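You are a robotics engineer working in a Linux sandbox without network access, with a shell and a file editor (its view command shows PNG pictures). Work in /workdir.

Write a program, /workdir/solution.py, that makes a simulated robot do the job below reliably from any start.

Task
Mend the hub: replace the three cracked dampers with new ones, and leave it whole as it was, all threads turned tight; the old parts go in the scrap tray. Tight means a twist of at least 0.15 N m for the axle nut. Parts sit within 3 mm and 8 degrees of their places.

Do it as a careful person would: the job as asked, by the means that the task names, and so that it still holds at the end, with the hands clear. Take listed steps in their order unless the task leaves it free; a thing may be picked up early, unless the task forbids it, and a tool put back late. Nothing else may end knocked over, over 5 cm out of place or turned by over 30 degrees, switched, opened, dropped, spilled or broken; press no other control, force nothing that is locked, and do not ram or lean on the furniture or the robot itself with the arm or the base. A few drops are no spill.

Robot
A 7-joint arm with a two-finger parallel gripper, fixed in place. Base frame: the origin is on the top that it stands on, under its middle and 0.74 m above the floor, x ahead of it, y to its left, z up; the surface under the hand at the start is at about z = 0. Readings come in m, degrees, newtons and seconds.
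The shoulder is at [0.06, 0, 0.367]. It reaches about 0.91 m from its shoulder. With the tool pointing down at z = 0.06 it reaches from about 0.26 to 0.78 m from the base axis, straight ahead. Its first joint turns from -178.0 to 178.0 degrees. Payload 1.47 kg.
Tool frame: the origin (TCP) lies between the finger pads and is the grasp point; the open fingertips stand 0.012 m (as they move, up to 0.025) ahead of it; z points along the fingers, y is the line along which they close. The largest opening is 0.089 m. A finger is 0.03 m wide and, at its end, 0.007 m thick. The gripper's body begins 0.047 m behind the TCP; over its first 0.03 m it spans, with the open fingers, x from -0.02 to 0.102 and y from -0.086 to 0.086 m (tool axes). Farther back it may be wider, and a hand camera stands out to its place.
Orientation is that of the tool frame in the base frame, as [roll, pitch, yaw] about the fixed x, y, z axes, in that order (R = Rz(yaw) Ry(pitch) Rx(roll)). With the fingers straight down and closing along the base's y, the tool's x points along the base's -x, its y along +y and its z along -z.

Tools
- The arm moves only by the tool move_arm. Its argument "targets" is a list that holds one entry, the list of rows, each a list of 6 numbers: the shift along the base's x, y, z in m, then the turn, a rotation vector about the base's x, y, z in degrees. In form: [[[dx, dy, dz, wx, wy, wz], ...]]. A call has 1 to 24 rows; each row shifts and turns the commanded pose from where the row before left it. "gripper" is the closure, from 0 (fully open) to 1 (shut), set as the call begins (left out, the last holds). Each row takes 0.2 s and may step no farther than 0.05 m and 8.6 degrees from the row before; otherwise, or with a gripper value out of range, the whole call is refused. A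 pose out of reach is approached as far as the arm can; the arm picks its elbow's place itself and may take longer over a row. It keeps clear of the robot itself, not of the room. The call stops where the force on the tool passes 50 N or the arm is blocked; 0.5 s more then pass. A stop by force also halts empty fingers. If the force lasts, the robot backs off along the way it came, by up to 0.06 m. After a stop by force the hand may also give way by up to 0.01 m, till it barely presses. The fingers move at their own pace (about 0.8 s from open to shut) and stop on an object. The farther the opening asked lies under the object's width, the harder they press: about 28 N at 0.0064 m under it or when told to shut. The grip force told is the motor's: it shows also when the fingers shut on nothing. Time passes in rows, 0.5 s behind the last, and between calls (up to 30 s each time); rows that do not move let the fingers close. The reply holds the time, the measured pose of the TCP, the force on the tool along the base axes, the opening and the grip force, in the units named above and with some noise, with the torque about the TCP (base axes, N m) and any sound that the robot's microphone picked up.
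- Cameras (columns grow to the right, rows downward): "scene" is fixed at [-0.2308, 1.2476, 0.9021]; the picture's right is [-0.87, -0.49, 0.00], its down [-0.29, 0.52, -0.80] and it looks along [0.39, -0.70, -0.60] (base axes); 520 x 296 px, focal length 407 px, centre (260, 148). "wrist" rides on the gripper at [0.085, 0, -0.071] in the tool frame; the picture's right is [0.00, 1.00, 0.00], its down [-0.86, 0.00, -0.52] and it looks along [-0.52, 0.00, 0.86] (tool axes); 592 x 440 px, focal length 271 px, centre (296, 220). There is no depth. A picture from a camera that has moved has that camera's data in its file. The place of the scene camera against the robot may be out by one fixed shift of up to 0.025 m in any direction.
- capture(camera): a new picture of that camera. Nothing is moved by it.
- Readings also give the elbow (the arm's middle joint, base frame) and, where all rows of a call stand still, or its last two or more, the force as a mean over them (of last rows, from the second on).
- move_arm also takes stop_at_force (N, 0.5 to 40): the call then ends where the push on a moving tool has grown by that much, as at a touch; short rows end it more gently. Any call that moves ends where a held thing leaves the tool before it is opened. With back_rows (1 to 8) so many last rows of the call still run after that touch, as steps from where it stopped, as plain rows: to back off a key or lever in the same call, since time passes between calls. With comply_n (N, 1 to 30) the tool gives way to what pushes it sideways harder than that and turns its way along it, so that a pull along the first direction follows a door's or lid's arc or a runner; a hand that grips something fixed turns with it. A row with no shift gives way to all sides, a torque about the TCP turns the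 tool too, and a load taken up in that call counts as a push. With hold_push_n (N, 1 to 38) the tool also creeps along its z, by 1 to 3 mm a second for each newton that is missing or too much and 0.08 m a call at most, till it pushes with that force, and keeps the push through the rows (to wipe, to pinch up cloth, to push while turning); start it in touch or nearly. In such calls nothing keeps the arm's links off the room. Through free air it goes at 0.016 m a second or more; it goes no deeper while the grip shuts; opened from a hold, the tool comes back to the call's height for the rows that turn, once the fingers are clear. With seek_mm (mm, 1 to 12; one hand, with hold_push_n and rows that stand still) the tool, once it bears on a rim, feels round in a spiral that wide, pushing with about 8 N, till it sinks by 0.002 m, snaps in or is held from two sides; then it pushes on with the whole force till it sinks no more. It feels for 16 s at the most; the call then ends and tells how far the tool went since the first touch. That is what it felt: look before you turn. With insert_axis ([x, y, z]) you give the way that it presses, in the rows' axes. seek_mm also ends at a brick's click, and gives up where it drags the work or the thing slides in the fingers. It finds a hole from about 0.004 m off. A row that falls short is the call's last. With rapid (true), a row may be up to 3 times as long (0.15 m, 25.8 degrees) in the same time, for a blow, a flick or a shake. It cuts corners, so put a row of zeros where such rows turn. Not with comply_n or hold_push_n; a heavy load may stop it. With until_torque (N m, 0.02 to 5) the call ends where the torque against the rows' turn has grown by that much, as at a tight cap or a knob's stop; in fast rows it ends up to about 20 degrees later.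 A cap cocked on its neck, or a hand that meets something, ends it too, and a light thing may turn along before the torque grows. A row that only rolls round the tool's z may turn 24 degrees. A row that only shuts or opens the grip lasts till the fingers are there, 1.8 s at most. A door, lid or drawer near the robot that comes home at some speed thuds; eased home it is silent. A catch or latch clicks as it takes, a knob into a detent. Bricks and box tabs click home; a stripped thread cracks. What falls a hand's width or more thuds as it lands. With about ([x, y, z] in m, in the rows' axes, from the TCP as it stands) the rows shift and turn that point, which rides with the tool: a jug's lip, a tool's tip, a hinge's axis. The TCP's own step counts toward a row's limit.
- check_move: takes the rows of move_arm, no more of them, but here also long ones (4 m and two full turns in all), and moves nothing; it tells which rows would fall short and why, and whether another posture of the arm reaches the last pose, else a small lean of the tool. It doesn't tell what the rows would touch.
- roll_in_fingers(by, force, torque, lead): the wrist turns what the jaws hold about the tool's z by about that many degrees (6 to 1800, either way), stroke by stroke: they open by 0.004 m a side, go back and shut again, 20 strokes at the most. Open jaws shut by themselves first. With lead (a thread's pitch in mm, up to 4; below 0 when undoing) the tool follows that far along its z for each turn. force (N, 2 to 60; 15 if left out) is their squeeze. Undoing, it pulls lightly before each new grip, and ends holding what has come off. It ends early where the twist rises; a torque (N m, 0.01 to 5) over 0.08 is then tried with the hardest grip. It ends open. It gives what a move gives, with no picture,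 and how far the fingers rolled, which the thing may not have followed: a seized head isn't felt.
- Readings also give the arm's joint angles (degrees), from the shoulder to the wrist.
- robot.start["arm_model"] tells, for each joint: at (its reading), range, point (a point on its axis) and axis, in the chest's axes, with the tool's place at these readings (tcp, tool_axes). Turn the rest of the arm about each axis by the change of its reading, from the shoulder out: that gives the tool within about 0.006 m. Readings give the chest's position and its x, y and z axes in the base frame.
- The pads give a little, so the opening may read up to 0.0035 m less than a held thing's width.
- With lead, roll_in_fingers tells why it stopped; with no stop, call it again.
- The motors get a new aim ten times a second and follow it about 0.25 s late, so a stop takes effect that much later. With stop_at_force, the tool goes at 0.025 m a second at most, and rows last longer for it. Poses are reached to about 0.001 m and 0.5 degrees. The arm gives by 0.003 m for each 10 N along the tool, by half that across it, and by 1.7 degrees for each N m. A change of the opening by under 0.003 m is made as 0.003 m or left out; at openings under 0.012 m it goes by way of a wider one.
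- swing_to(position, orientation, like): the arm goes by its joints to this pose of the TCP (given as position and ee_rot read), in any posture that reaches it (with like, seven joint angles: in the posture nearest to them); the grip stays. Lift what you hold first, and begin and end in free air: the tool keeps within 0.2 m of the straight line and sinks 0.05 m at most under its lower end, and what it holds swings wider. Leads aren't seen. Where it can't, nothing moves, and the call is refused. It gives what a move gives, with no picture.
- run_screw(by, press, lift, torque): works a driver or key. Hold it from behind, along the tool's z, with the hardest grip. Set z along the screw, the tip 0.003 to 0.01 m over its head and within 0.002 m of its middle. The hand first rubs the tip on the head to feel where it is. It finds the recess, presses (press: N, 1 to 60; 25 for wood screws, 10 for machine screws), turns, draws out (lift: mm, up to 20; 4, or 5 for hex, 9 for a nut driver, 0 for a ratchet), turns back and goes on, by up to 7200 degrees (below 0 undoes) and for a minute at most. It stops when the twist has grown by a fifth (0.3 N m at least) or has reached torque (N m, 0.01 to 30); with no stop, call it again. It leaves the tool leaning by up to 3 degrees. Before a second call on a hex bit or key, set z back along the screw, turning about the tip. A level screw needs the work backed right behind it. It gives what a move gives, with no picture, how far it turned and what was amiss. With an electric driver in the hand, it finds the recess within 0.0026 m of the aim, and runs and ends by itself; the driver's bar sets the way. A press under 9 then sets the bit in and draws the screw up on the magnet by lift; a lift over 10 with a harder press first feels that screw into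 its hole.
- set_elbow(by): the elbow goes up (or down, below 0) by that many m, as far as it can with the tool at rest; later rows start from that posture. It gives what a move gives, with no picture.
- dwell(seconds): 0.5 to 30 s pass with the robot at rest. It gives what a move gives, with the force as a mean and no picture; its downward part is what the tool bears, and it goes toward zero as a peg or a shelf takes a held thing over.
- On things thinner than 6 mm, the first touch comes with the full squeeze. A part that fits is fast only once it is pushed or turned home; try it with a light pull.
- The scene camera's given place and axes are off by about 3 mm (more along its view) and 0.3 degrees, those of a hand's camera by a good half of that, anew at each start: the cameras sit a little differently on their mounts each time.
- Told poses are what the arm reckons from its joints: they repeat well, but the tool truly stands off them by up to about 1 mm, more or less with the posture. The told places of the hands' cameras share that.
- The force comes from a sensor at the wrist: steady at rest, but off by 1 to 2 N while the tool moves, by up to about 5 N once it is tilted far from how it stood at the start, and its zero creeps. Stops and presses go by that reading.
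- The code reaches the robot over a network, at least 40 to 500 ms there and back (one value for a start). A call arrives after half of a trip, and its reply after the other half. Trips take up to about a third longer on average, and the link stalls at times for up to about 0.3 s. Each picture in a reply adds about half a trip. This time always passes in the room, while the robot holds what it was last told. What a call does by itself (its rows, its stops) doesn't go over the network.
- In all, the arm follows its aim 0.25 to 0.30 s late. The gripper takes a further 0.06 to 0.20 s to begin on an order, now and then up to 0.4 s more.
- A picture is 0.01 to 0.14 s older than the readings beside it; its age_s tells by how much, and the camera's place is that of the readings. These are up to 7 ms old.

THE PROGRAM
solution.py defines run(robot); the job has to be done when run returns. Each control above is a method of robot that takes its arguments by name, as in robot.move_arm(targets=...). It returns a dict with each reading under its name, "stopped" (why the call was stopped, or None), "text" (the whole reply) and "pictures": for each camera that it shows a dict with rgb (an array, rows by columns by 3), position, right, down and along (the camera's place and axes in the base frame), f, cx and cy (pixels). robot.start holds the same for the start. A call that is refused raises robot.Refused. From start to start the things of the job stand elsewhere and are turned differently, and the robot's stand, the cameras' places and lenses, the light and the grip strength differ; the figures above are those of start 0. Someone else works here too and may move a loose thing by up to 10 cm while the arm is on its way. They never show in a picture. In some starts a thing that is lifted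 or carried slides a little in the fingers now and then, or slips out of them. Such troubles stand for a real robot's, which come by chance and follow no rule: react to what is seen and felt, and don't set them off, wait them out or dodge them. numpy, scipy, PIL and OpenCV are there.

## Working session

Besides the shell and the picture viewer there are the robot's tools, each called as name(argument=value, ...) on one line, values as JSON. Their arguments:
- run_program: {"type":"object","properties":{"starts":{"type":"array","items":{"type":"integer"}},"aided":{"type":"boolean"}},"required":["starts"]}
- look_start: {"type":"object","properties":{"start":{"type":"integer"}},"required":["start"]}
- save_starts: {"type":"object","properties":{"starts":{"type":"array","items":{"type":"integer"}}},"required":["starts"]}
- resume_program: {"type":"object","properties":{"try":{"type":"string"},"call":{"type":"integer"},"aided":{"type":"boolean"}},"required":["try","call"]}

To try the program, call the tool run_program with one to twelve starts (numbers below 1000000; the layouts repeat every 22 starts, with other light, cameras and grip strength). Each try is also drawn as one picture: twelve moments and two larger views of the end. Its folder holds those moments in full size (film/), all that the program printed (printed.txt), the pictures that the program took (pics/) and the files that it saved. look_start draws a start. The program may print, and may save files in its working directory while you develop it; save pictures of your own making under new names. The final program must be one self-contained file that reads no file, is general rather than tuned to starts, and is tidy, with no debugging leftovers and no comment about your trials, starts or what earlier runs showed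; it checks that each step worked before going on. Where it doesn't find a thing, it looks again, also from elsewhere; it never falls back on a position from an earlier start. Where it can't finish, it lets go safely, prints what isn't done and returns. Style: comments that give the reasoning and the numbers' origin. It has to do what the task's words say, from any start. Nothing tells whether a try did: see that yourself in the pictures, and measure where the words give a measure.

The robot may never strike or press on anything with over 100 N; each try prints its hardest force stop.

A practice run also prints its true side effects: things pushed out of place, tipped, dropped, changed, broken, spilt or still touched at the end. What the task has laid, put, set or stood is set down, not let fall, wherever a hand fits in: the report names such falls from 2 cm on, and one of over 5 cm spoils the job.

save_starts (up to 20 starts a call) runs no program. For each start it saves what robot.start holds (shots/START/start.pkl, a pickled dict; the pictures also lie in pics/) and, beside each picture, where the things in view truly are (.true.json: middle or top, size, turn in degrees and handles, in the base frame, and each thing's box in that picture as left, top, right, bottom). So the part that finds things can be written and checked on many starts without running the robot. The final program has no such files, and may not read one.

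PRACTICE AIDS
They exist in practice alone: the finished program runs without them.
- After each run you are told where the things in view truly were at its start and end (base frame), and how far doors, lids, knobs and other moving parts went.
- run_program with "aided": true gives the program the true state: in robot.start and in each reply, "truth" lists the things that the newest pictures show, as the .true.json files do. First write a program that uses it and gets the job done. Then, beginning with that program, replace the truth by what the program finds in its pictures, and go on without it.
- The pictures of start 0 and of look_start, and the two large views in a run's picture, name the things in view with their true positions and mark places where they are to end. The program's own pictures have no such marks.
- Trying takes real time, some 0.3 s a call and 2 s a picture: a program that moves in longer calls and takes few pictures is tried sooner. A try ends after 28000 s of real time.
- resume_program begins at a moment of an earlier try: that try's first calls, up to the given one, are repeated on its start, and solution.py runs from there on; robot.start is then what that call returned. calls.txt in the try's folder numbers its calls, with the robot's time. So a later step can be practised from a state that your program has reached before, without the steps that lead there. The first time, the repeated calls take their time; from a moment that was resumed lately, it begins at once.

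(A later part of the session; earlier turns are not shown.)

```bash
cd /workdir && cat src/30_things.py
```

```text
# ---------------------------------------------------------------------------------------------
# The things. Sizes are in m, measured in close pictures. A part's origin is under its middle.

POCKET_RADIUS, POCKET_FLOOR, HUB_TOP, DAMPER_TOP = 0.0367, 0.046, 0.060, 0.070
SPROCKET_SEAT, SPACER_SEAT, NUT_SEAT, AXLE_TOP = 0.056, 0.098, 0.114, 0.131
BOLT_RADIUS, BOLT_TOP = 0.052, 0.0297
BOARD_TOP, TRAY_FLOOR, TRAY_RIM = 0.009, 0.004, 0.035

# A damper is two lobes, bevelled round both faces, and a web that joins them at the back. Its x
# runs out of the mouth of the slot between them, which in the hub is away from the axle.
LOBE = np.array([(-0.0140, -0.0051), (-0.0140, -0.0125), (0.0075, -0.0271), (0.0130, -0.0161), (0.0140, -0.0051)])
LOBE_FACE = np.array([(-0.0128, -0.0062), (-0.0128, -0.0118), (0.0070, -0.0252), (0.0117, -0.0157), (0.0127, -0.0062)])
WEB = np.array([(-0.0136, -0.005), (-0.0097, -0.005), (-0.0097, 0.005), (-0.0136, 0.005)])
NUT_PRISMS = [(ring(0.0125, 24), 0, 0.002, 'b'), (ring(0.011, 6), 0.002, 0.013, 'ts')]
SPACER_PRISMS = [(ring(0.0108, 28), 0, 0.016, 'tbs'), (ring(0.0071, 24)[::-1], 0, 0.016, 'tb')]
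# The sprocket's origin is under its lugs. Plate, holes in it, bolt heads, boss, the bearing's seal.
SPROCKET_PRISMS = ([(ring(0.070), 0.019, 0.0238, ''), (ring(0.046, 48)[::-1], 0.019, 0.024, 'tb')]
                   + [(ring(0.006, 12, 0.062 * level(a)[:2])[::-1], 0.019, 0.024, 'tb') for a in range(30, 360, 60)]
                   + [(ring(0.006, 6, BOLT_RADIUS * level(a)[:2], a), 0.024, BOLT_TOP, 't') for a in range(0, 360, 60)]
                   + [(ring(0.020), 0, 0.041, ''), (ring(0.017), 0.041, 0.042, 't')])
AXLE_PRISM = (ring(0.006, 16), HUB_TOP, AXLE_TOP, '')


def raised(prisms, height):
    return [(outline, z0 + height, z1 + height, edges) for outline, z0, z1, edges in prisms]


# The hub's origin is on the bench under the axle, its x toward a pocket.
CLOSED_HUB = Shape(raised(SPROCKET_PRISMS, SPROCKET_SEAT) + [(ring(0.012), SPACER_SEAT, 0.127, ''), AXLE_PRISM],
                   spacing=0.002)


def block(low, high, rounding=0.0, R=np.eye(3)):
    """An obstacle: a box between two corners (in the axes R), with its upright edges rounded."""
    return Pose(R @ np.add(low, high) / 2, R), np.subtract(high, low) / 2, rounding


def post(radius, bottom, top):
    return block((-radius, -radius, bottom), (radius, radius, top), radius)


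class Kind:
    """What a part looks like, how it can lie and how the jaws can take it.

    shape, fitted_shape, held_shape: what shows of it when it lies loose, in its place, and in the jaws.
    colour, areas: the patches (m^2) that give it away from afar. `sure`: the least rating that it gets close by.
    period: the turn about z after which it is the same; `two_sided` if also when turned over.
    downs: the directions (own frame) that can point down at rest, each with how often the part
        must be set down and taken anew from there till it is upright.
    holds: for each pair of faces or edges that can be pinched, their middle, the closing
        direction, the width, and two vectors from the middle to the sides of the patch touched.
    headings, tips: the grasps that can seat it take the first hold from straight above, with the
        tool's x at one of these headings and the fingertips this high over the part's bottom.
    """

    def __init__(self, name, shape, fitted_shape, blocks, colour, areas, sure, period, two_sided, downs, holds,
                 headings, tips, held_shape=None):
        self.name, self.shape, self.fitted_shape, self.blocks = name, shape, fitted_shape, blocks
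        self.colour, self.areas, self.sure, self.period, self.two_sided = colour, areas, sure, period, two_sided
        self.holds, self.headings, self.tips, self.width = holds, headings, tips, holds[0][2]
        self.held_shape = held_shape or shape
        self.low, self.high = shape.corners.min(0), shape.corners.max(0)
        self.middle = (self.low + self.high) / 2
        self.downs = unit([down for down, _ in downs])
        # All parts are their own mirror images in y.
        self.rests = [(turn(UP, yaw) @ (down * [1, y, z]), regrips)
                      for z in ((1, -1) if two_sided else (1,)) for down, (_, regrips) in zip(self.downs, downs)
                      for y in (1, -1) for yaw in range(0, 360, period)]

    def bottom(self, pose):
        return (pose @ self.shape.corners)[:, 2].min()

    def turned_over(self, pose):
        return pose @ Pose(2 * self.middle * UP, np.diag([1, -1, -1]))

    def laid(self, R, place, floor):
        """The pose with these axes that has the middle over `place` and the lowest point on the floor."""
        middle = R @ self.middle
        return Pose([place[0] - middle[0], place[1] - middle[1], floor - self.bottom(Pose(R=R))], R)

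    def restings(self, place, floor):
        """All ways to lie at a place, in steps of 10 degrees."""
        return [self.laid(turn(UP, yaw) @ swing_between(down, -UP), place, floor)
                for down in self.downs for yaw in range(0, self.period if abs(down[2]) == 1 else 360, 10)]

    def nearest_rest(self, R):
        """Let go with these axes: the turn by which it falls over, and the regrips that it then needs."""
        down, regrips = self.rests[np.argmin(np.round([down @ R[2] for down, _ in self.rests], 6))]
        return swing_between(R @ down, -UP), regrips


def damper_shape(colour, sunk=0.0, squeeze=1.0):
    """What shows of a damper that is `sunk` so deep in a pocket, or squeezed to this share of its width."""
    prisms = [(WEB, sunk, 0.0237, 't' if sunk else 'tb')]
    for side in (1, -1):
        lobe, face = (outline[::side] * [1, side * squeeze] for outline in (LOBE, LOBE_FACE))
        prisms += [(lobe, sunk or 0.0017, 0.0219, 's'), ((lobe, face), 0.0219, 0.0237, 'lt')]
        prisms += [] if sunk else [((face, lobe), 0, 0.0017, 'bu')]
    return Shape(prisms, colour, matt=True)


def damper_kind(name, colour):
    # It lies flat, on its mouth, on its back or on a flank; the jaws take its tips, mouth and back, or its faces.
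    # In a pocket its upper 0.01 stands out, and the fingertips stay 0.0017 over the hub.
    return Kind(name, damper_shape(colour), damper_shape(colour, sunk=HUB_TOP - POCKET_FLOOR),
                [block((-0.014, -0.027, 0), (0.014, 0.027, 0.024), 0.008)],
                colour, areas=(4e-4, 6e-3), sure=0.33, period=360, two_sided=True,
                downs=[(-UP, 0), ((1, 0, 0), 1), ((-1, 0, 0), 1), ((-0.557, 0.830, 0), 2)],
                holds=[((0.0075, 0, 0.012), (0, 1, 0), 0.053, (0.012 * UP, 0 * UP)),
                       ((0, 0, 0.012), (1, 0, 0), 0.0275, (0.012 * UP, (0, 0.008, 0))),
                       ((0, 0, 0.012), (0, 0, 1), 0.024, ((0.011, 0, 0), (0, 0.015, 0)))],
                headings=[0], tips=0.0157, held_shape=damper_shape(colour, squeeze=0.97))


NEW_DAMPER, OLD_DAMPER = damper_kind('new damper', 'black'), damper_kind('cracked damper', 'brown')
NUT = Kind('axle nut', Shape(NUT_PRISMS + [(ring(0.0064, 24)[::-1], 0, 0.013, 'tb')], 'gold'), Shape(NUT_PRISMS, 'gold'),
           [post(0.0125, 0, 0.013)], 'gold', areas=(8e-5, 1.2e-3), sure=0.25, period=60, two_sided=False,
           downs=[(-UP, 0), ((0, 0.99, 0.26), 1), (UP, 2)],
           holds=[((0, 0, 0.0075), level(a), 0.019, (0.0055 * UP, 0.005 * level(a + 90))) for a in (90, 30, 150)],
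           headings=range(0, 360, 60), tips=0.0045)
# Bare steel mirrors what is round it, so the spacer's shapes have no colour.
SPACER = Kind('spacer', Shape(SPACER_PRISMS), Shape(SPACER_PRISMS[:1] + [(ring(0.006, 16), 0.016, 0.033, '')]),
              [post(0.011, 0, 0.016)], 'grey', areas=(8e-5, 1.2e-3), sure=0.3, period=15, two_sided=True,
              downs=[(-UP, 0), ((1, 0, 0), 1)],
              holds=[((0, 0, 0.008), level(a), 0.022, (0.008 * UP, 0 * UP)) for a in range(90, 270, 15)],
              headings=range(0, 360, 15), tips=0.003)
SPROCKET = Kind('sprocket', *[Shape(SPROCKET_PRISMS, spacing=0.002)] * 2,
                [post(0.046, 0, 0.019), post(0.075, 0.019, 0.024), post(0.021, 0, 0.042)],
                'warm', areas=(2e-5, 3e-4), sure=0.45, period=120, two_sided=False, downs=[(-UP, 0)],
                holds=[((0, 0, 0.034), (0, 1, 0), 0.0415, (0.006 * UP, 0 * UP))], headings=range(0, 360, 15), tips=0.028)


# ---------------------------------------------------------------------------------------------
# The hand, as boxes in the tool's frame.

def fingertip(opening):
    """How far the fingertips stand ahead of the TCP: they swing forward on links as they close."""
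    return float(np.interp(opening, [0, 0.018, 0.036, 0.053, 0.071, 0.089], [0.0243, 0.025, 0.0242, 0.0223, 0.0183, 0.0122]))


def box_corners(low, high):
    return np.array([(x, y, z) for x in (low[0], high[0]) for y in (low[1], high[1]) for z in (low[2], high[2])])


def finger_boxes(opening):
    """Pad, knuckle and links of both fingers, each as two opposite corners."""
    gap, tip = opening / 2, fingertip(opening)
    parts = [(0.015, gap, gap + 0.010, tip - 0.030, tip), (0.016, gap, gap + 0.022, tip - 0.060, tip - 0.030),
             (0.020, gap - 0.002, max(gap + 0.042, 0.06), -0.085, tip - 0.052)]
    return [((-x, side * y0, z0), (x, side * y1, z1)) for x, y0, y1, z0, z1 in parts for side in (-1, 1)]


def blank_out(view, points, margin):
    """Mark as unusable what a convex thing with these corners covers, and `margin` pixels round it."""
    hull = cv2.convexHull(np.clip(view.project(points), -3000, 3000).round().astype(np.int32))
    cv2.fillConvexPoly(view.usable, hull, 0)
    cv2.polylines(view.usable, [hull], True, 0, 2 * margin + 1)


def blank_out_hand(view, opening, margin):
    for low, high in finger_boxes(opening):
        blank_out(view, view.tool @ box_corners(low, high), margin)
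    view.usable[-45:] = 0  # the gripper's body


# ---------------------------------------------------------------------------------------------
# Finding things.

def colour_mask(view, name):
    """The usable pixels of a colour. The bands are wide, as the light and the colour cast vary."""
    hue, sat, val = cv2.split(cv2.cvtColor(view.smoothed / 255, cv2.COLOR_RGB2HSV))
    blue = (hue > 175) & (hue < 220) & (sat > 0.13) & (val > 0.15)
    # The bench fills much of every picture and gives the level of the light.
    val = val / (np.percentile(val[blue], 60) if blue.sum() > 2000 else 0.58) * 0.58
    masks = {
        'blue': lambda: blue & (val > 0.2),
        'red': lambda: ((hue < 14) | (hue > 345)) & (sat > 0.35) & (val > 0.25),
        'wood': lambda: (hue > 20) & (hue < 46) & (sat > 0.2) & (sat < 0.62) & (val > 0.42),
        'white': lambda: (sat < 0.14) & (val > 0.58),
        'gold': lambda: (hue > 33) & (hue < 70) & (val > 0.12) & (sat > np.interp(hue, [38, 46], [0.58, 0.2])),
        'warm': lambda: view.smoothed[..., :2].min(2) - view.smoothed[..., 2] > 18,
        'black': lambda: (val < 0.25) & ((sat < 0.3) | (val < 0.15)),
        'brown': lambda: (hue > 12) & (hue < 38) & (sat > 0.3) & (val > 0.12) & (val < 0.62),
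        'grey': lambda: (sat < 0.16) & (val > 0.25),
    }
    return masks[name]() & (view.usable > 0)


def blobs(view, colour, height, areas):
    """Patches of a colour whose area (m^2, seen face on at this height) is within bounds.

    Gives each one's place at that height and the share of bench, board or tray round it, which
    tells a loose part from a drawing on the leaflet.
    """
    ground = colour_mask(view, 'blue') | colour_mask(view, 'wood') | colour_mask(view, 'red')
    count, labels, stats, centres = cv2.connectedComponentsWithStats(colour_mask(view, colour).astype(np.uint8))
    found = []
    for i in np.flatnonzero(stats[1:, 4] >= 4) + 1:
        place = view.at_height(centres[i], height)
        ray = place - view.camera.p
        depth = ray @ view.camera.R[:, 2]
        area = stats[i, 4] * (depth / view.f) ** 2 * depth / np.linalg.norm(ray)
        if areas[0] < area < areas[1] and depth < 1.2:
            x, y, w, h = stats[i, :4]
            window = np.s_[max(y - 8, 0):y + h + 8, max(x - 8, 0):x + w + 8]
            patch = (labels[window] == i).astype(np.uint8)
            band = cv2.dilate(patch, np.ones((13, 13))) > cv2.dilate(patch, np.ones((5, 5)))
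            found.append((place, ground[window][band].mean()))
    return found


def find_bolt_circle(view, height):
    """Poses of the sprocket (yaw to within 60 degrees) that put its bolts on gold spots, best first."""
    spots = np.array([place for place, _ in blobs(view, SPROCKET.colour, height + BOLT_TOP - 0.001, SPROCKET.areas)])
    found = []
    for a in spots:
        for b in spots:
            if abs(np.linalg.norm(b - a) - BOLT_RADIUS) < 0.007:
                centre = a + turn(UP, 60) @ (b - a)
                bolts = centre + np.array([turn(UP, k) @ (a - centre) for k in range(0, 360, 60)])
                gaps = np.linalg.norm(bolts[:, None] - spots, axis=2)
                hit = gaps.min(1) < 0.007
                if hit.sum() >= 4:
                    seen = spots[gaps.argmin(1)[hit]]
                    centre = centre + (seen - bolts[hit]).mean(0)
                    yaw = np.degrees(np.angle(np.sum(((seen - centre) @ [1, 1j, 0]) ** 6))) / 6
                    found.append((hit.sum(), Pose.upright([centre[0], centre[1], height], yaw)))
    return [pose for _, pose in sorted(found, key=lambda f: -f[0])]


def rectangle(half_x, half_y, z, n=5):
    """Points round a level rectangle."""
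    corners = np.array([(-half_x, -half_y, z), (half_x, -half_y, z), (half_x, half_y, z), (-half_x, half_y, z)])
    return np.vstack([np.linspace(a, b, n, endpoint=False) for a, b in zip(corners, np.roll(corners, -1, 0))])


def locate(views, colour, inside, outside, period, near, within):
    """Find a big thing of one colour by trying all places and yaws, coarsely at first.

    `inside` are points on it (own frame), `outside` points on the bench just beside it.
    Gives the pose and a score, which is near 2 where all the points are seen and agree.
    """
    maps = []
    for view in views:
        own, bench = (colour_mask(view, name).astype(np.float32) for name in (colour, 'blue'))
        maps.append(cv2.GaussianBlur(np.dstack([own - bench, bench - own, view.usable.astype(np.float32)]), (0, 0), 1.5))

    def scores(places, yaw):
        total = 0
        for k, points in enumerate((inside, outside)):
            points = places[:, None] + points @ turn(UP, yaw).T
            seen = sum(view.sample(image, view.project(points)) for view, image in zip(views, maps))
            total = total + (seen[..., k] / np.maximum(seen[..., 2], 1)).mean(1)
        return total

    def best(places, yaws):
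        table = np.array([scores(places, yaw) for yaw in yaws])
        i, j = np.unravel_index(table.argmax(), table.shape)
        return table[i, j], places[j], yaws[i]

    def grid(centre, half, step):
        ticks = np.arange(-half, half + 1e-9, step)
        return np.array([(centre[0] + x, centre[1] + y, 0) for x in ticks for y in ticks])

    starts = sorted((best(grid(near, within, 0.025), [yaw]) for yaw in np.arange(0, period, 10)), key=lambda s: -s[0])
    results = []
    for score, place, yaw in starts[:4]:
        for step in (0.012, 0.006, 0.003, 0.0015):
            score, place, yaw = best(grid(place, 3 * step, step), yaw + np.arange(-2, 3) * step * 300)
        results.append((score, place, yaw))
    score, place, yaw = max(results, key=lambda s: s[0])
    return Pose.upright(place, yaw), score


def find_tray(views, near, within):
    return locate(views, 'red', np.vstack([rectangle(0.094, 0.074, TRAY_RIM), rectangle(0.05, 0.04, TRAY_FLOOR, 2)]),
                  rectangle(0.108, 0.088, TRAY_RIM), 180, near, within)


def find_board(views, near, within):
    return locate(views, 'wood', np.vstack([rectangle(0.104, 0.104, BOARD_TOP), rectangle(0.05, 0.05, BOARD_TOP, 2)]),
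                  rectangle(0.117, 0.117, BOARD_TOP), 90, near, within)


# The leaflet is a sheet 0.42 wide and 0.305 long that leans back by 30 degrees. Its origin is
# the middle of its lower edge, with y pointing back.
LEAFLET_SLOPE = np.array([0, 0.5, 0.866])


def find_leaflet(views, near, within):
    def on_sheet(across, up):
        return [np.array([x, 0, 0]) + s * LEAFLET_SLOPE for x in across for s in up]

    inside = on_sheet(np.linspace(-0.2, 0.2, 9), [0.008, 0.295]) + on_sheet([-0.203, 0.203], np.linspace(0.03, 0.25, 6))
    outside = [(x, -0.008, 0) for x in np.linspace(-0.2, 0.2, 9)] + on_sheet([-0.222, 0.222], [0.0, 0.02, 0.04])
    return locate(views, 'white', np.array(inside), np.array(outside), 360, near, within)


def silhouette(view, shape, pose):
    mask = np.zeros(view.usable.shape, np.uint8)
    for solid in shape.solids:
        low, high = (np.round(view.project(pose @ rim) * 16).astype(np.int32) for rim in solid)
        for face in [high, *np.stack([low, np.roll(low, -1, 0), np.roll(high, -1, 0), high], 1)]:
            cv2.fillPoly(mask, [face], 1, shift=4)
    return mask


def overlap(shape, pose, views):
    """How well the part's colour fills its silhouette and stays within it, 0 to 1."""
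    shares = []
    for view in views:
        body = silhouette(view, shape, pose) & view.usable
        colour = colour_mask(view, shape.colour)
        if body.any():
            core, wide = (op(body, np.ones((3, 3))) > 0 for op in (cv2.erode, cv2.dilate))
            spill = colour & ~wide & (cv2.dilate(body, np.ones((15, 15))) > 0)
            shares.append((colour & core).sum() / (core.sum() + spill.sum() + 1))
    return float(np.mean(shares)) if shares else 0.0


def best_shifts(view, shape, poses, reach):
    """For each pose, the shift (pixels, up to `reach`) that best lays its edges on like edges in the view."""
    dx, dy = (cv2.Sobel(view.smoothed, cv2.CV_32F, *order) / 8 for order in ((1, 0), (0, 1)))
    gain = view.usable / (20 + np.linalg.norm(view.smoothed, axis=2))
    edges = []
    for angle in np.arange(12) * np.pi / 12:
        along, across = (np.linalg.norm(dx * np.cos(a) + dy * np.sin(a), axis=2) * gain for a in (angle, angle + np.pi / 2))
        contrast = np.maximum(along - 1.5 * across, 0)
        response = cv2.GaussianBlur(cv2.dilate(contrast ** 2 / (contrast ** 2 + 0.05 ** 2), np.ones((2, 2))), (0, 0), 1)
        edges.append(np.pad(response, reach))
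    results = []
    for pose in poses:
        points, normals, outline = view.edge_points(shape, pose)
        total = np.zeros((2 * reach + 1,) * 2, np.float32)
        bins = np.round(np.arctan2(normals[:, 1], normals[:, 0]) * 12 / np.pi).astype(int) % 12
        for (u, v), k, weight in zip(view.project(pose @ points).round().astype(int), bins, 1 + 2 * outline):
            total += weight * edges[k][v:v + 2 * reach + 1, u:u + 2 * reach + 1]
        v, u = np.unravel_index(total.argmax(), total.shape)
        results.append((total[v, u] / (np.sum(1 + 2 * outline) + 20), np.array([u, v]) - reach))
    return results


def rate(shape, pose, views):
    """How sure it is that the shape lies so, 0 to 1."""
    return match(shape, pose, views) * (np.sqrt(overlap(shape, pose, views)) if shape.colour else 1)


def best_fit(shape, poses, views, within, slack, axes=np.eye(3)):
    """The best fit, and its rating, from any of these poses shifted by up to `within` in the last view."""
    view, middle = views[-1], shape.corners.mean(0)
    reach = int(within * view.f / np.linalg.norm(poses[0].p - view.camera.p)) + 1
    ranked = sorted(zip(best_shifts(view, shape, poses, reach), poses), key=lambda r: -r[0][0])
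    results = []
    for (_, shift), pose in ranked[:12]:
        point = pose @ middle
        pose = pose.shifted(view.at_height(view.project(point) + shift, point[2]) - point)
        pose = fit(shape, pose, views, slack, axes=axes)[0]
        results.append((pose, rate(shape, pose, views)))
    return max(results, key=lambda r: r[1])
```

```bash
cd /workdir && cat src/40_room.py src/50_arm.py
```

```text
# ---------------------------------------------------------------------------------------------
# The room, as far as the arm has to keep clear of it.

SHOULDER = np.array([0.06, 0.0, 0.0])
# The robot's own plate, which overhangs the bench, its column, and the mast behind it.
STAND_BLOCKS = [block((-0.145, -0.125, 0), (0.145, 0.23, 0.102)), block((-0.02, -0.08, 0), (0.14, 0.08, 0.42), 0.08),
                block((-0.14, 0.15, 0), (-0.08, 0.21, 1.2), 0.03)]
HUB_BLOCKS = [post(0.08, 0, 0.008), post(0.066, 0, 0.05), post(0.058, 0, 0.06), post(0.006, 0, AXLE_TOP)]
BOARD_BLOCKS = [block((-0.112, -0.112, 0), (0.112, 0.112, BOARD_TOP))]
# The tray's walls are taken 0.01 thick, to allow for how well its place is known.
TRAY_BLOCKS = ([block((-0.1, -0.08, 0), (0.1, 0.08, TRAY_FLOOR))]
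               + [block((x - 0.005, -0.083, 0), (x + 0.005, 0.083, TRAY_RIM)) for x in (-0.098, 0.098)]
               + [block((-0.103, y - 0.005, 0), (0.103, y + 0.005, TRAY_RIM)) for y in (-0.078, 0.078)])
LEAFLET_BLOCKS = [block((-0.22, -0.008, 0), (0.22, 0.04, 0.315), R=turn([1, 0, 0], -30)),
                  block((-0.22, 0.12, 0), (0.22, 0.21, 0.265))]
CLOTH_TOP = 0.055


def azimuth(point):
    return heading_of(point - SHOULDER)


def span(points, point):
    """The level distance."""
    return np.linalg.norm((np.asarray(points) - point)[..., :2], axis=-1)


class Thing:
    """Something that takes up room. While it is not `known`, its pose only says where to look first."""

    def __init__(self, blocks, pose, known=True):
        self.blocks, self.pose, self.known = blocks, pose, known

    def gaps(self, points):
        """The distance from each point to it, below 0 inside."""
        local, gaps = self.pose.inverse() @ points, np.inf
        for frame, half, rounding in self.blocks:
            x, y, z = (np.abs((local - frame.p) @ frame.R) - half + [rounding, rounding, 0]).T
            across = np.hypot(np.maximum(x, 0), np.maximum(y, 0)) + np.minimum(np.maximum(x, y), 0) - rounding
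            gaps = np.minimum(gaps, np.hypot(np.maximum(across, 0), np.maximum(z, 0)) + np.minimum(np.maximum(across, z), 0))
        return gaps


class Part(Thing):
    """A thing that is handled. `fitted` tells that it sits in the hub or on its axle."""

    def __init__(self, kind, pose, fitted=False):
        super().__init__(kind.blocks, pose, known=fitted)
        self.kind, self.fitted = kind, fitted

    @property
    def middle(self):
        return self.pose @ self.kind.middle


class Room:
    """The things found so far, and maps of the bench in square cells."""

    CELL, CORNER = 0.005, -0.95

    def __init__(self):
        self.stand = Thing(STAND_BLOCKS, Pose())
        self.things, self.out_of_bounds = [self.stand], [self.stand]
        ticks = np.arange(self.CORNER, 1.0, self.CELL)
        self.cells = np.dstack([*np.meshgrid(ticks, ticks), np.zeros((len(ticks),) * 2)])
        self.bare = np.zeros(self.cells.shape[:2], bool)
        self.to_cloth = self.to_edge = np.ones(self.bare.shape)

    def add(self, thing):
        self.things.append(thing)
        return thing

    def lookup(self, grid, points):
        index = np.clip(np.round((points[..., :2] - self.CORNER) / self.CELL).astype(int), 0, len(grid) - 1)
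        return grid[index[..., 1], index[..., 0]]

    def depth_in(self, mask):
        """How far each cell lies inside the mask."""
        return cv2.distanceTransform(mask.astype(np.uint8), cv2.DIST_L2, 5) * self.CELL

    def map_bench(self, views):
        """A cell is bare if any view shows blue there, and under the yellow cloth if all that see it agree."""
        def count(masks, height):
            return sum(v.sample(m.astype(np.float32), v.project(self.cells + height * UP)) > 0.5 for v, m in zip(views, masks))

        blue = (count([colour_mask(v, 'blue') for v in views], 0) > 0) | self.bare
        blue = cv2.morphologyEx(blue.astype(np.uint8), cv2.MORPH_CLOSE, np.ones((3, 3)))
        _, labels, stats, _ = cv2.connectedComponentsWithStats(blue)
        if len(stats) > 1:
            hull = cv2.convexHull(cv2.findNonZero((labels == 1 + stats[1:, 4].argmax()).astype(np.uint8)))
            self.to_edge = self.depth_in(cv2.fillConvexPoly(np.zeros_like(blue), hull, 1))
            self.bare = (blue > 0) & (self.to_edge > 0)
        yellow, seen = count([colour_mask(v, 'gold') for v in views], 0.015), count([v.usable for v in views], 0.015)
        # Patches under 0.03 m across are the nut and the bolts.
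        cloth = cv2.morphologyEx(((yellow > 0) & (yellow >= seen)).astype(np.uint8), cv2.MORPH_OPEN, np.ones((6, 6)))
        self.to_cloth = self.depth_in(cloth == 0)

    def gaps(self, points, without=None):
        """The distance from each point to the nearest thing on the bench."""
        return np.min([thing.gaps(points) for thing in self.things if thing.known and thing is not without], axis=0)

    def solid(self, points):
        """Which of the points are in the bench or in a thing that is big enough to bear a part."""
        big = [t for t in self.things if t.known and (not isinstance(t, Part) or t.kind is SPROCKET)]
        return np.min([points[:, 2]] + [thing.gaps(points) for thing in big], axis=0) < 1e-6

    def clearance(self, spheres, without=None, floor=0.0, cloth=True):
        """The least gap between these spheres (x, y, z, radius) and anything else."""
        points = spheres[:, :3]
        gaps = np.minimum(self.gaps(points, without), points[:, 2] - floor)
        if cloth:
            gaps = np.minimum(gaps, np.maximum(self.lookup(self.to_cloth, points), points[:, 2] - CLOTH_TOP))
        return (gaps - spheres[:, 3]).min()

    def floor(self, place):
        """The height of what a part at this place would lie on."""
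        heights = np.arange(0, 0.1, 0.0005)
        return heights[self.solid(np.array([(place[0], place[1], z) for z in heights]))].max()

    def sighted(self, eye, place, height):
        """Where a part seen toward `place` has its middle, `height` over what bears it; None off the bench."""
        ray = (place - eye) / (eye[2] - place[2])
        points = eye + ray * np.append(np.arange(0, eye[2], 0.002), eye[2])[:, None]
        hit = points[self.solid(points).argmax()]
        if self.lookup(self.to_edge, hit) > 0 and all(thing.gaps(hit[None])[0] > 0.015 for thing in self.out_of_bounds):
            return hit - ray * height
        return None

    def free_places(self, radius, near, shunned):
        """Bare places in easy reach for a part of this radius, each with a cost, best first.

        Best is close to `near`, with room for the hand, and well off the `shunned` points and the bench's edge.
        """
        places = self.cells[::3, ::3].reshape(-1, 3)
        places = places[(np.abs(span(places, SHOULDER) - 0.48) < 0.17) & self.lookup(self.bare, places)]
        gaps = [self.gaps(places + z * UP) for z in (0.003, 0.025)] + [self.lookup(self.depth_in(self.bare), places)]
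        room = np.min(gaps, axis=0) - radius
        costs = (span(places, near) + 4 * np.maximum(0.045 - room, 0)
                 + 3 * np.maximum(0.11 - self.lookup(self.to_edge, places), 0)
                 + sum(2 * np.maximum(0.145 + radius - span(places, point), 0) for point in shunned))
        return [(costs[i], places[i]) for i in np.argsort(costs) if room[i] > 0.012]


# ---------------------------------------------------------------------------------------------
# The arm.

FULL_OPENING = 0.089
ROW_GRAIN = np.repeat([0.0001, 0.1], 3)


class Mishap(Exception):
    """A step went wrong; another try may mend it."""


def pointing_down(heading, pitch=0.0):
    """The tool's axes with the camera on this side; `pitch` swings the fingers toward that side."""
    return turn(UP, heading) @ turn([0, 1, 0], -pitch) @ np.diag([1.0, -1.0, -1.0])


def backed_off(tool, distance):
    return tool.shifted(-distance * tool.R[:, 2])


def placed(pose, spheres):
    return np.c_[pose @ spheres[:, :3], spheres[:, 3]]


@functools.lru_cache
def hand_spheres(opening):
    """The hand in the tool's frame: points on the pads, small spheres on the links, the palm, the body and the camera."""
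    rows = []
    for i, corners in enumerate(finger_boxes(opening)):
        ticks = [np.linspace(a, b, 2 + int(abs(b - a) / (0.012 if i < 2 else 0.025))) for a, b in zip(*corners)]
        rows += [(x, y, z, 0 if i < 2 else 0.005) for x in ticks[0] for y in ticks[1] for z in ticks[2]]
    rows += [(0, y, -0.067, 0.02) for y in (-0.02, 0.02)] + [(0, 0, z, 0.048) for z in (-0.12, -0.15, -0.19, -0.24)]
    rows += [(0.083, y, -0.072, 0.026) for y in (-0.025, 0, 0.025)] + [(0.065, 0, -0.11, 0.035)]
    return np.array(rows)


class Chain:
    """The arm's joints, from the robot's own model of them."""

    def __init__(self, start):
        model, chest = start['arm_model'], np.array(start['chest position'])
        self.zero, self.points = np.array(model['at']), model['point'] + chest
        self.axes = model['axis'] / np.linalg.norm(model['axis'], axis=1)[:, None]
        self.tool = Pose(model['tcp'] + chest, Rotation.from_matrix(np.transpose(model['tool_axes'])).as_matrix())
        # Plans leave each joint 10 degrees, and keep the elbow bent: at 40 degrees it has 0.015 m to give.
        self.limits = (np.array(model['range']) + [10, -10]).T
        self.limits[0, 3] = 40

    def forward(self, angles):
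        """The tool's pose, and a point on and the direction of each joint's axis."""
        R, shift, points, axes = np.eye(3), np.zeros(3), [], []
        for point, axis, angle in zip(self.points, self.axes, np.radians(angles - self.zero)):
            points.append(R @ point + shift)
            axes.append(R @ axis)
            R = R @ cv2.Rodrigues(axis * angle)[0]
            shift = points[-1] - R @ point
        return Pose(shift, R) @ self.tool, np.array(points), np.array(axes)

    def solve(self, pose, seed=None):
        """Joint angles for a tool pose, or None. Without a seed: the plain posture, elbow up."""
        if seed is None:
            toward = azimuth(backed_off(pose, 0.2).p)
            seed = [toward, 20, 0, 110, 0, 50, wrap(toward - pose.yaw)]
        angles = np.clip(seed, *self.limits)
        for _ in range(30):
            tool, points, axes = self.forward(angles)
            # A radian counts as 0.3 m.
            error = np.r_[pose.p - tool.p, 0.3 * cv2.Rodrigues(pose.R @ tool.R.T)[0].ravel()]
            if np.linalg.norm(error) < 3e-4:
                return angles
            slopes = np.vstack([np.cross(axes, tool.p - points).T, 0.3 * axes.T])
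            for _ in range(2):
                step = np.degrees(slopes.T @ np.linalg.solve(slopes @ slopes.T + 1e-4 * np.eye(6), error))
                slopes[:, np.where(step > 0, angles >= self.limits[1], angles <= self.limits[0])] = 0
            angles = np.clip(angles + step / max(1, np.abs(step).max() / 25), *self.limits)
        return None

    def spheres(self, angles, hand):
        """The hand, the forearm, and the elbow's motor, which stands out to the right, at these angles."""
        tool, points, axes = self.forward(angles)
        arm = np.vstack([np.linspace(points[5], points[3], 6), points[3] - 0.06 * axes[3]])
        return np.vstack([placed(tool, hand), np.c_[arm, np.full(7, 0.06)]])


class Arm:
    """The robot's calls. `pose` is the measured pose; `aim` the commanded one, from which the rows count."""

    def __init__(self, robot):
        self.robot, self.chain = robot, Chain(robot.start)
        self.width = 0.0  # of what the jaws hold
        self.note(robot.start, None)

    def note(self, reply, aim):
        self.reply, self.opening, self.joints = reply, reply['grip_width'], np.array(reply['joint angles'])
        self.pose = Pose(reply['position'], Rotation.from_euler('xyz', reply['ee_rot'], degrees=True).as_matrix())
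        # The robot drops an aim that it cannot get to, and takes up the measured pose.
        self.aim = aim if aim and np.linalg.norm(aim.p - self.pose.p) < 0.006 else self.pose
        if self.width and (self.opening < self.width - 0.006 or reply['finger_force'] < 5):
            self.width = 0.0
            raise Mishap('the part slipped')

    def step(self, shift=(0, 0, 0), rotation=(0, 0, 0), pace=0.04, turn_pace=8.0, **options):
        """Move by a shift and a turn, so far a row at the most. Tells whether the move was stopped."""
        count = max(1, int(np.ceil(max(np.linalg.norm(shift) / pace, np.linalg.norm(rotation) / turn_pace) - 1e-6)))
        # The robot rounds each row, so the way is marked out on its grain: then the errors do not add up.
        marks = np.round(np.linspace(0, np.r_[shift, rotation], count + 1) / ROW_GRAIN) * ROW_GRAIN
        for done in range(0, count, 24):
            rows = np.diff(marks[done:done + 25], axis=0).round(4)
            reply = self.robot.move_arm(targets=[rows.tolist()], **options)
            way = rows.sum(0) * np.repeat([1, np.pi / 180], 3)
            if not reply['stopped']:
                self.note(reply, self.aim.nudged(way))
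                continue
            # After a touch the aim lies on the rows' line, as far along as the tool got.
            share = (reply['position'] - self.aim.p) @ way[:3] / max(way[:3] @ way[:3], 1e-9)
            self.note(reply, self.aim.nudged(share * way) if 'stop_at_force' in options else None)
            return True
        return False

    def toward(self, goal, pace=0.04, **options):
        return self.step(goal.p - self.aim.p, rotation_vector(goal.R @ self.aim.R.T), pace, **options)

    def glide(self, goal, pace=0.04, **options):
        """Go straight to a pose that is expected to be free."""
        if self.toward(goal, pace, **options) or np.linalg.norm(goal.p - self.pose.p) > 0.006:
            raise Mishap('the hand was held up on its way')

    def swing(self, goal, angles):
        """Go to a pose by the joints. Tells whether the robot found a way."""
        orientation = Rotation.from_matrix(goal.R).as_euler('xyz', degrees=True)
        try:
            reply = self.robot.swing_to(position=goal.p.tolist(), orientation=orientation.tolist(), like=angles.tolist())
        except self.robot.Refused:
            return False
        self.note(reply, goal)
        if reply['stopped']:
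            raise Mishap('the arm was held up on its way')
        return True

    def open(self, opening):
        self.width = 0.0
        self.step(gripper=max(0.0, 1 - opening / FULL_OPENING))

    def shut(self):
        """Shut the jaws; gives the width of what they hold, 0 if nothing (the thinnest part is 0.013)."""
        self.step(gripper=1.0)
        self.width = self.opening if self.opening > 0.008 else 0.0
        return self.width

    def load(self):
        """The upward force on the tool, as a mean at rest."""
        self.note(self.robot.dwell(seconds=0.5), self.aim)
        return self.reply['mean force'][2]

    def picture(self):
        # A picture is up to 0.14 s older than the pose that is told with it: let the arm come to rest.
        time.sleep(0.3)
        return self.robot.capture(camera='wrist')['pictures']['wrist']
```

```bash
cd /workdir && cat src/60_worker.py
```

```text
# ---------------------------------------------------------------------------------------------
# Taking parts up and setting them down.

PLAY = 0.016  # the jaws come and go this much wider than the part
HOVER = 0.06  # from this far back the camera sees a part clear of the fingers
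SIGHT = np.array([-0.33, 0, 0.944])  # the line of sight, in the tool's frame, that is best clear of them
FLAT = [0.003, 0.003, 0, 0, 0, 5]  # the slack of a part that lies on something level
LOOSE = [0.004, 0.004, 0.004, 8, 8, 8]  # and of one that may lean
BERTH = 0.018  # what a swing leaves between the hand and anything else
TOUCH = 4.0  # N; twice what the force reads wrong by in motion


def seating_grasps(kind):
    """Poses of the tool, in the part's frame, with which the part can be put in its place."""
    above = [kind.holds[0][0][0], 0, kind.tips + fingertip(kind.width)]
    return [Pose(above, pointing_down(heading)) for heading in kind.headings]


def other_grasps(kind, pose):
    """Any grasp that leans by under 60 degrees: the tool's pose, the width, and the share of the hold that the pads cover."""
    for middle, axis, width, sides in kind.holds:
        middle, axis = pose @ middle, pose.R @ axis
        patch = np.array([(a, b) for a in np.linspace(-1, 1, 9) for b in np.linspace(-1, 1, 7)]) @ np.array(sides) @ pose.R.T
        if abs(axis[2]) > 0.65:
            continue
        # Up to 20 degrees askew the pads still hold by friction, so the jaws may also close level.
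        closings = [axis, unit(axis * [1, 1, 0])] if 0.2 < abs(axis[2]) < 0.35 else [axis]
        for y in np.vstack([closings, np.negative(closings)]):
            for pitch in range(-50, 51, 10):
                z = turn(y, pitch) @ (y * y[2] - UP) / np.sqrt(1 - y[2] ** 2)
                R = np.c_[np.cross(y, z), y, z]
                for aside in np.arange(-0.012, 0.013, 0.004):
                    for depth in np.arange(0.010, -0.006, -0.002):
                        x, _, ahead = (patch @ R + [aside, 0, -depth]).T
                        share = np.mean((np.abs(x) < 0.014) & (ahead < -0.001)) * abs(y @ axis) ** 8
                        if share > 0.2 and z[2] < -0.5:
                            yield Pose(middle - R @ [aside, 0, fingertip(width) - depth], R), width, share


def releases(kind, grip, width):
    """Ways to set down a part that is held so, best first: a cost, and the tool's pose over a place at the origin.

    A part that is let go within 30 degrees of a rest drops onto it (the spacer tips back up to 54, a damper up to 41).
    """
    found = []
    for pitch in range(-30, 61, 10):
        R = pointing_down(0, pitch)
        fall, regrips = kind.nearest_rest(R @ grip.R)
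        lean = angle_between(fall[2], UP)
        if lean < 6:
            R, lean = fall @ R, 0
        tool = kind.laid(R @ grip.R, np.zeros(3), 0) @ grip.inverse()
        hand = placed(tool, hand_spheres(round(width, 3)))
        drop = max(0, 0.0015 - (hand[:, 2] - hand[:, 3]).min())
        if lean <= 30 and drop < 0.01:
            found.append((10 * regrips + lean / 10 + abs(pitch) / 30 + 500 * drop, tool.shifted(drop * UP)))
    return sorted(found, key=lambda f: f[0])


class Worker:
    """Moves about the room, looks for parts, takes them up and sets them down."""

    def __init__(self, robot):
        self.arm, self.room = Arm(robot), Room()
        self.mount = None  # the camera's true seat, once it is measured
        self.held = self.grip = None  # the part in the jaws, and its pose in the tool's frame
        self.chosen, self.failed = None, []  # the tool's pose that is being tried, and those that went wrong
        self.balked = None  # where the held part could not be set down
        # Swings stay above this height: over the leaflet till that is found, then over all that is loose.
        self.lowest = 0.36

    def is_free(self, tool, openings, without=None, margin=0.001, cloth=True):
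        """Whether the arm reaches this pose without touching anything."""
        hand = np.vstack([hand_spheres(round(opening, 3)) for opening in openings])
        if self.room.clearance(placed(tool, hand), without, cloth=cloth) < margin:
            return False
        angles = self.arm.chain.solve(tool)
        return angles is not None and self.room.clearance(self.arm.chain.spheres(angles, hand), without, cloth=cloth) >= margin

    def choose(self, options, without=None, cloth=True):
        """Of (cost, tool pose, width), the cheapest that is free, with its way in. What has failed twice is left out."""
        def failures(tool):
            return sum(np.linalg.norm(tool.p - other.p) < 0.01 and np.abs(tool.R - other.R).max() < 0.2 for other in self.failed)

        def has_room(tool):
            """A held part, raised off its floor, keeps 0.006 from its neighbours."""
            return not self.held or self.room.gaps(tool @ self.grip @ self.held.kind.shape.corners + 0.008 * UP).min() > 0.006

        for _, tool, width in sorted(options, key=lambda option: option[0]):
            if failures(tool) < 2 and has_room(tool) and all(
                    self.is_free(backed_off(tool, back), (width, width + PLAY), without, cloth=cloth)
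                    for back in (0, HOVER, HOVER / 3)):
                self.chosen = tool
                return tool, width
        return None

    def lifted(self, pose, height, hand, seed=None):
        """The pose lifted to this height and till the hand is clear, drawn in if need be, with its joint angles."""
        pose = pose.shifted(max(height - pose.p[2], 0) * UP)
        while self.room.clearance(placed(pose, hand), floor=self.lowest) < BERTH + 0.003:
            pose = pose.shifted(0.005 * UP)
        for inward in (0, 0.03, 0.08, 0.15):
            higher = pose.shifted(-inward * level(azimuth(pose.p)))
            angles = self.arm.chain.solve(higher, seed)
            if angles is not None:
                return higher, angles
        raise Mishap('a place is out of reach')

    def travel(self, goal):
        """Go up, swing across and come down; as low as is clear, so that a part that slips has least far to fall."""
        hand = hand_spheres(round(self.arm.opening, 3))
        if self.held:
            ticks = [np.linspace(a, b, 2 + int((b - a) / 0.025)) for a, b in zip(self.held.kind.low, self.held.kind.high)]
            hand = np.vstack([hand, placed(self.grip, np.stack(np.meshgrid(*ticks, [0.0]), -1).reshape(-1, 4))])
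        refusals = 0
        for height in np.arange(0.09, 0.6, 0.02):
            start, first = self.lifted(self.arm.aim, height, hand, self.arm.joints)
            end, last = self.lifted(goal, height, hand)
            # Each step of the check moves the hand by about 0.02 m.
            count = 2 + int(np.abs((last - first) / [1.5, 1.5, 2, 2, 4, 4, 10]).max())
            # A swing sinks by 0.05 at the most: from 0.5 up, whatever way the robot takes is over all things.
            if height > 0.5 or all(self.room.clearance(self.arm.chain.spheres(angles, hand), floor=self.lowest) > BERTH
                                   for angles in np.linspace(first, last, count)):
                if np.linalg.norm(start.p - self.arm.aim.p) > 0.001:
                    self.arm.glide(start)
                if self.arm.swing(end, last):
                    break
                refusals += 1
                if refusals == 5:
                    raise Mishap('the arm finds no way')
        if np.linalg.norm(goal.p - end.p) > 0.001:
            self.arm.glide(goal, 0.03)

    def look(self):
        """A view with the hand blanked out. What it holds is measured first, as it may have slid."""
        view = View(self.arm.picture(), self.mount or Pose())
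        blank_out_hand(view, self.arm.opening, 3 if self.mount else 8)
        if self.held:
            self.measure_grip(view)
            blank_out(view, view.tool @ self.grip @ self.held.kind.shape.corners, 3)
        return view

    def measure_grip(self, view):
        """Between flat pads a part can only slide along the tool's x and z and turn about its y."""
        kind, pose, axes = self.held.kind, view.tool @ self.grip, view.tool.R
        shape, middle = kind.held_shape, pose @ kind.middle
        steady = fit(shape, pose, [view], [0.001, 0.0005, 0.0003, 0.3, 1, 2], (4, 3, 2, 1.5), axes)[0]
        turned = [Pose(middle, turn(axes[:, 1], a) @ pose.R) @ Pose(-kind.middle) for a in range(-30, 31, 10)]
        slid, rating = best_fit(shape, turned, [view], 0.012, [0.003, 0.0005, 0.003, 0.3, 6, 2], axes)
        # One picture tells the distance poorly, so a shift along the line of sight is no sign of a slide.
        aside = np.linalg.norm(np.cross(slid @ kind.middle - steady @ kind.middle, unit(middle - view.camera.p)))
        has_slid = (rating > max(kind.sure, 1.15 * rate(shape, steady, [view]))
                    and (aside > 0.001 or np.linalg.norm(rotation_vector(slid.R @ steady.R.T)) > 6))
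        self.grip = view.tool.inverse() @ (slid if has_slid else steady)

    def look_at(self, point, distance, side=0):
        """Look at a point from above, with the camera to one side; the hand leans where it would not reach."""
        toward = azimuth(point)
        for more in (0, 0.06, 0.12, 0.2):
            for lean in (0, 15, 30, 45, 60):
                R = turn(level(toward + 90), -lean) @ pointing_down(toward + side)
                tool = Pose(point - R @ (CAMERA.p + (distance + more) * SIGHT), R)
                if self.is_free(tool, [FULL_OPENING], margin=0.025):
                    self.travel(tool)
                    return self.look()
        return None

    def overview(self, toward):
        """Look over the bench from high up, as close to the robot (so off the walls) as the mast lets the arm come."""
        toward = np.clip(toward, -150, 105)
        self.travel(Pose(SHOULDER + 0.44 * level(toward) + 0.5 * UP, pointing_down(toward, 35)))
        return self.look()

    def sightings(self, kind, views):
        """Places on the bench where a part of this kind may be, each with how doubtful it is (0 to 1)."""
        for view in views:
            if kind is SPROCKET:
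                seen = [(pose.p, 1) for z in (0, 0.03, 0.06) for pose in find_bolt_circle(view, z)[:1]]
            else:
                seen = [(self.room.sighted(view.camera.p, place, kind.middle[2]), share)
                        for place, share in blobs(view, kind.colour, kind.middle[2], kind.areas)]
            yield from ((place, 1 - share) for place, share in seen if place is not None)

    def find(self, part, views=()):
        """Look for a part: in these views, round where it was last, then over the whole bench."""
        guess = part.middle * [1, 1, 0]
        passed = [thing.middle for thing in self.room.things if isinstance(thing, Part) and thing.known]

        def searches():
            yield views, 0.5
            for side in (0, 90):
                yield [view for view in [self.look_at(guess, 0.33, side)] if view], 0.5
            yield [self.overview(azimuth(guess) + side) for side in (0, -35, 35)], 1.0

        for found, most_doubt in searches():
            seen = sorted(self.sightings(part.kind, found), key=lambda s: span(s[0], guess) + 0.5 * s[1])
            for place in [place for place, doubt in seen if doubt <= most_doubt][:12]:
                if all(span(place, other) > 0.02 for other in passed):
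                    passed.append(place)
                    if self.examine(part, place):
                        return
        raise Mishap(f'the {part.kind.name} is not to be found')

    def examine(self, part, place):
        """Look at a place from two sides, which gives height and lean too. Tells whether the part is there."""
        kind = part.kind
        views = [view for view in (self.look_at(place, 0.2, side) for side in (-60, 60)) if view]
        if not views:
            return False
        pose, _ = best_fit(kind.shape, kind.restings(place, self.room.floor(place)), views, 0.02, LOOSE)
        # Top and bottom look much alike unless the height is held. It is likeliest that a part
        # lies flat and right way up, so the other ways have to fit better by some hundredths.
        options = []
        for face in (pose, kind.turned_over(pose)):
            for start, slack, odds in ((self.settled(kind, face), FLAT, 1), (face, LOOSE, 0.9)):
                option = fit(kind.shape, start, views, slack)[0]
                options.append((rate(kind.shape, option, views) * (odds - 0.05 * (option.tilt > 120)), option))
        rating, pose = max(options, key=lambda option: option[0])
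        if rating > kind.sure:
            part.pose, part.known, part.fitted = pose, True, False
        return part.known

    def settled(self, kind, pose):
        """Where a part comes to rest from this pose."""
        middle = pose @ kind.middle
        pose = kind.laid(kind.nearest_rest(pose.R)[0] @ pose.R, middle, self.room.floor(middle))
        return kind.turned_over(pose) if kind.two_sided and pose.tilt > 120 else pose

    def confirm(self, part):
        """Look whether a loose part is still where it is thought to be, and correct its place."""
        pose, rating = best_fit(part.kind.shape, [part.pose], [self.look()], 0.008, FLAT)
        if rating < part.kind.sure:
            part.known, self.chosen = False, None
            raise Mishap(f'the {part.kind.name} is not where it was')
        part.pose = pose

    def choose_grasp(self, part, side):
        """A grasp that can seat the part if there is one, else the one that brings it nearest to upright."""
        kind = part.kind

        def twist(tool):
            return abs(wrap(tool.yaw - azimuth(tool.p) - side)) / 180

        def others():
            for tool, width, share in other_grasps(kind, part.pose):
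                hand = placed(tool, hand_spheres(width))
                if (hand[:, 2] - hand[:, 3]).min() > 0.001:
                    for cost, _ in releases(kind, tool.inverse() @ part.pose, width)[:1]:
                        yield cost + angle_between(tool.R[:, 2], -UP) / 30 + 2 * (1 - share) + twist(tool), tool, width

        seating = [(twist(tool), tool, kind.width) for tool in (part.pose @ grasp for grasp in seating_grasps(kind))]
        # The cloth is soft and its outline is rough: at a pinch the fingers may brush it.
        for cloth in (True, False):
            choice = self.choose(seating, part, cloth) or (kind is not SPROCKET and self.choose(others(), part, cloth))
            if choice:
                return part.pose.inverse() @ choice[0], choice[1]
        raise Mishap(f'the fingers cannot get at the {kind.name}')

    def pinch(self, part, side=0):
        """Shut the jaws on a part, by choice with the camera this far round from pointing outward."""
        grasp, width = self.choose_grasp(part, side)
        self.travel(backed_off(part.pose @ grasp, HOVER))
        self.arm.open(width + PLAY)
        if not part.fitted:
            self.confirm(part)
        tool = part.pose @ grasp
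        # The hand is in line with the part before the fingers get to it.
        if not self.arm.toward(backed_off(tool, 0.035), 0.005, stop_at_force=TOUCH):
            self.arm.toward(tool, 0.004, stop_at_force=TOUCH)
        # The pads give by up to 0.0035; the nut is 0.006 wider over its flange.
        if np.linalg.norm(tool.p - self.arm.pose.p) > 0.003 or not -0.004 < self.arm.shut() - width < 0.007:
            part.known = part.fitted = False
            raise Mishap(f'the jaws missed the {part.kind.name}')

    def lift(self, part, height):
        """Lift the part in the jaws slowly, till its bottom is at this height."""
        grip = self.arm.pose.inverse() @ part.pose
        self.held, self.grip = part, grip.shifted([0, -(grip @ part.kind.middle)[1], 0])
        part.known = part.fitted = False
        self.chosen = self.balked = None
        self.arm.glide(self.arm.aim.shifted((height - part.kind.bottom(part.pose)) * UP), 0.012)
        self.look()

    def held_bottom(self):
        return self.held.kind.bottom(self.arm.pose @ self.grip)

    def let_go(self):
        """Open the jaws and draw back; gives the part, at the pose that it was let go in."""
        part, self.held = self.held, None
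        part.pose = self.arm.pose @ self.grip
        self.arm.open(self.arm.opening + PLAY)
        self.arm.glide(backed_off(self.arm.aim, HOVER), 0.015)
        return part

    def set_down(self, places):
        """Set the held part down at the best of (cost, place)."""
        kind, width = self.held.kind, self.arm.width
        places = [(cost, place) for cost, place in places if self.balked is None or span(place, self.balked) > 0.04]
        options = [(cost + 10 * dearness + abs(side) / 300, Pose.upright(place, azimuth(place) + side) @ tool, width)
                   for cost, tool in releases(kind, self.grip, width)[:4]
                   for dearness, place in places[:60] for side in range(-150, 151, 15)]
        choice = self.choose(options)
        if not choice:
            raise Mishap(f'there is no room for the {kind.name}')
        tool = choice[0]
        self.travel(tool.shifted(HOVER * UP))
        self.look()
        place = tool @ self.grip @ kind.middle
        if not self.arm.toward(tool.shifted(0.012 * UP), 0.005, stop_at_force=TOUCH):
            self.arm.toward(tool.shifted(-0.012 * UP), 0.002, stop_at_force=TOUCH)
        # An early touch at a second place too means that the part hangs lower than thought: it is down.
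        if self.held_bottom() > self.room.floor(place) + 0.012 and self.balked is None:
            self.balked = place
            raise Mishap(f'something is in the way of the {kind.name}')
        self.chosen = None
        part = self.let_go()
        part.pose, part.known = self.settled(kind, part.pose), True
        self.confirm(part)

    def recover(self):
        """After a mishap: keep hold of a part that is still in the jaws, else open them and draw back."""
        if self.chosen:
            self.failed.append(self.chosen)
        self.chosen, self.arm.width = None, 0.0
        if self.held and not self.arm.shut():
            self.held.pose, self.held = self.arm.pose @ self.grip, None
        if not self.held:
            if self.arm.reply['finger_force'] > 2:
                self.arm.open(self.arm.opening + PLAY)
            if self.arm.pose.p[2] < 0.2:
                self.arm.toward(backed_off(self.arm.aim, 0.03), 0.015)
```

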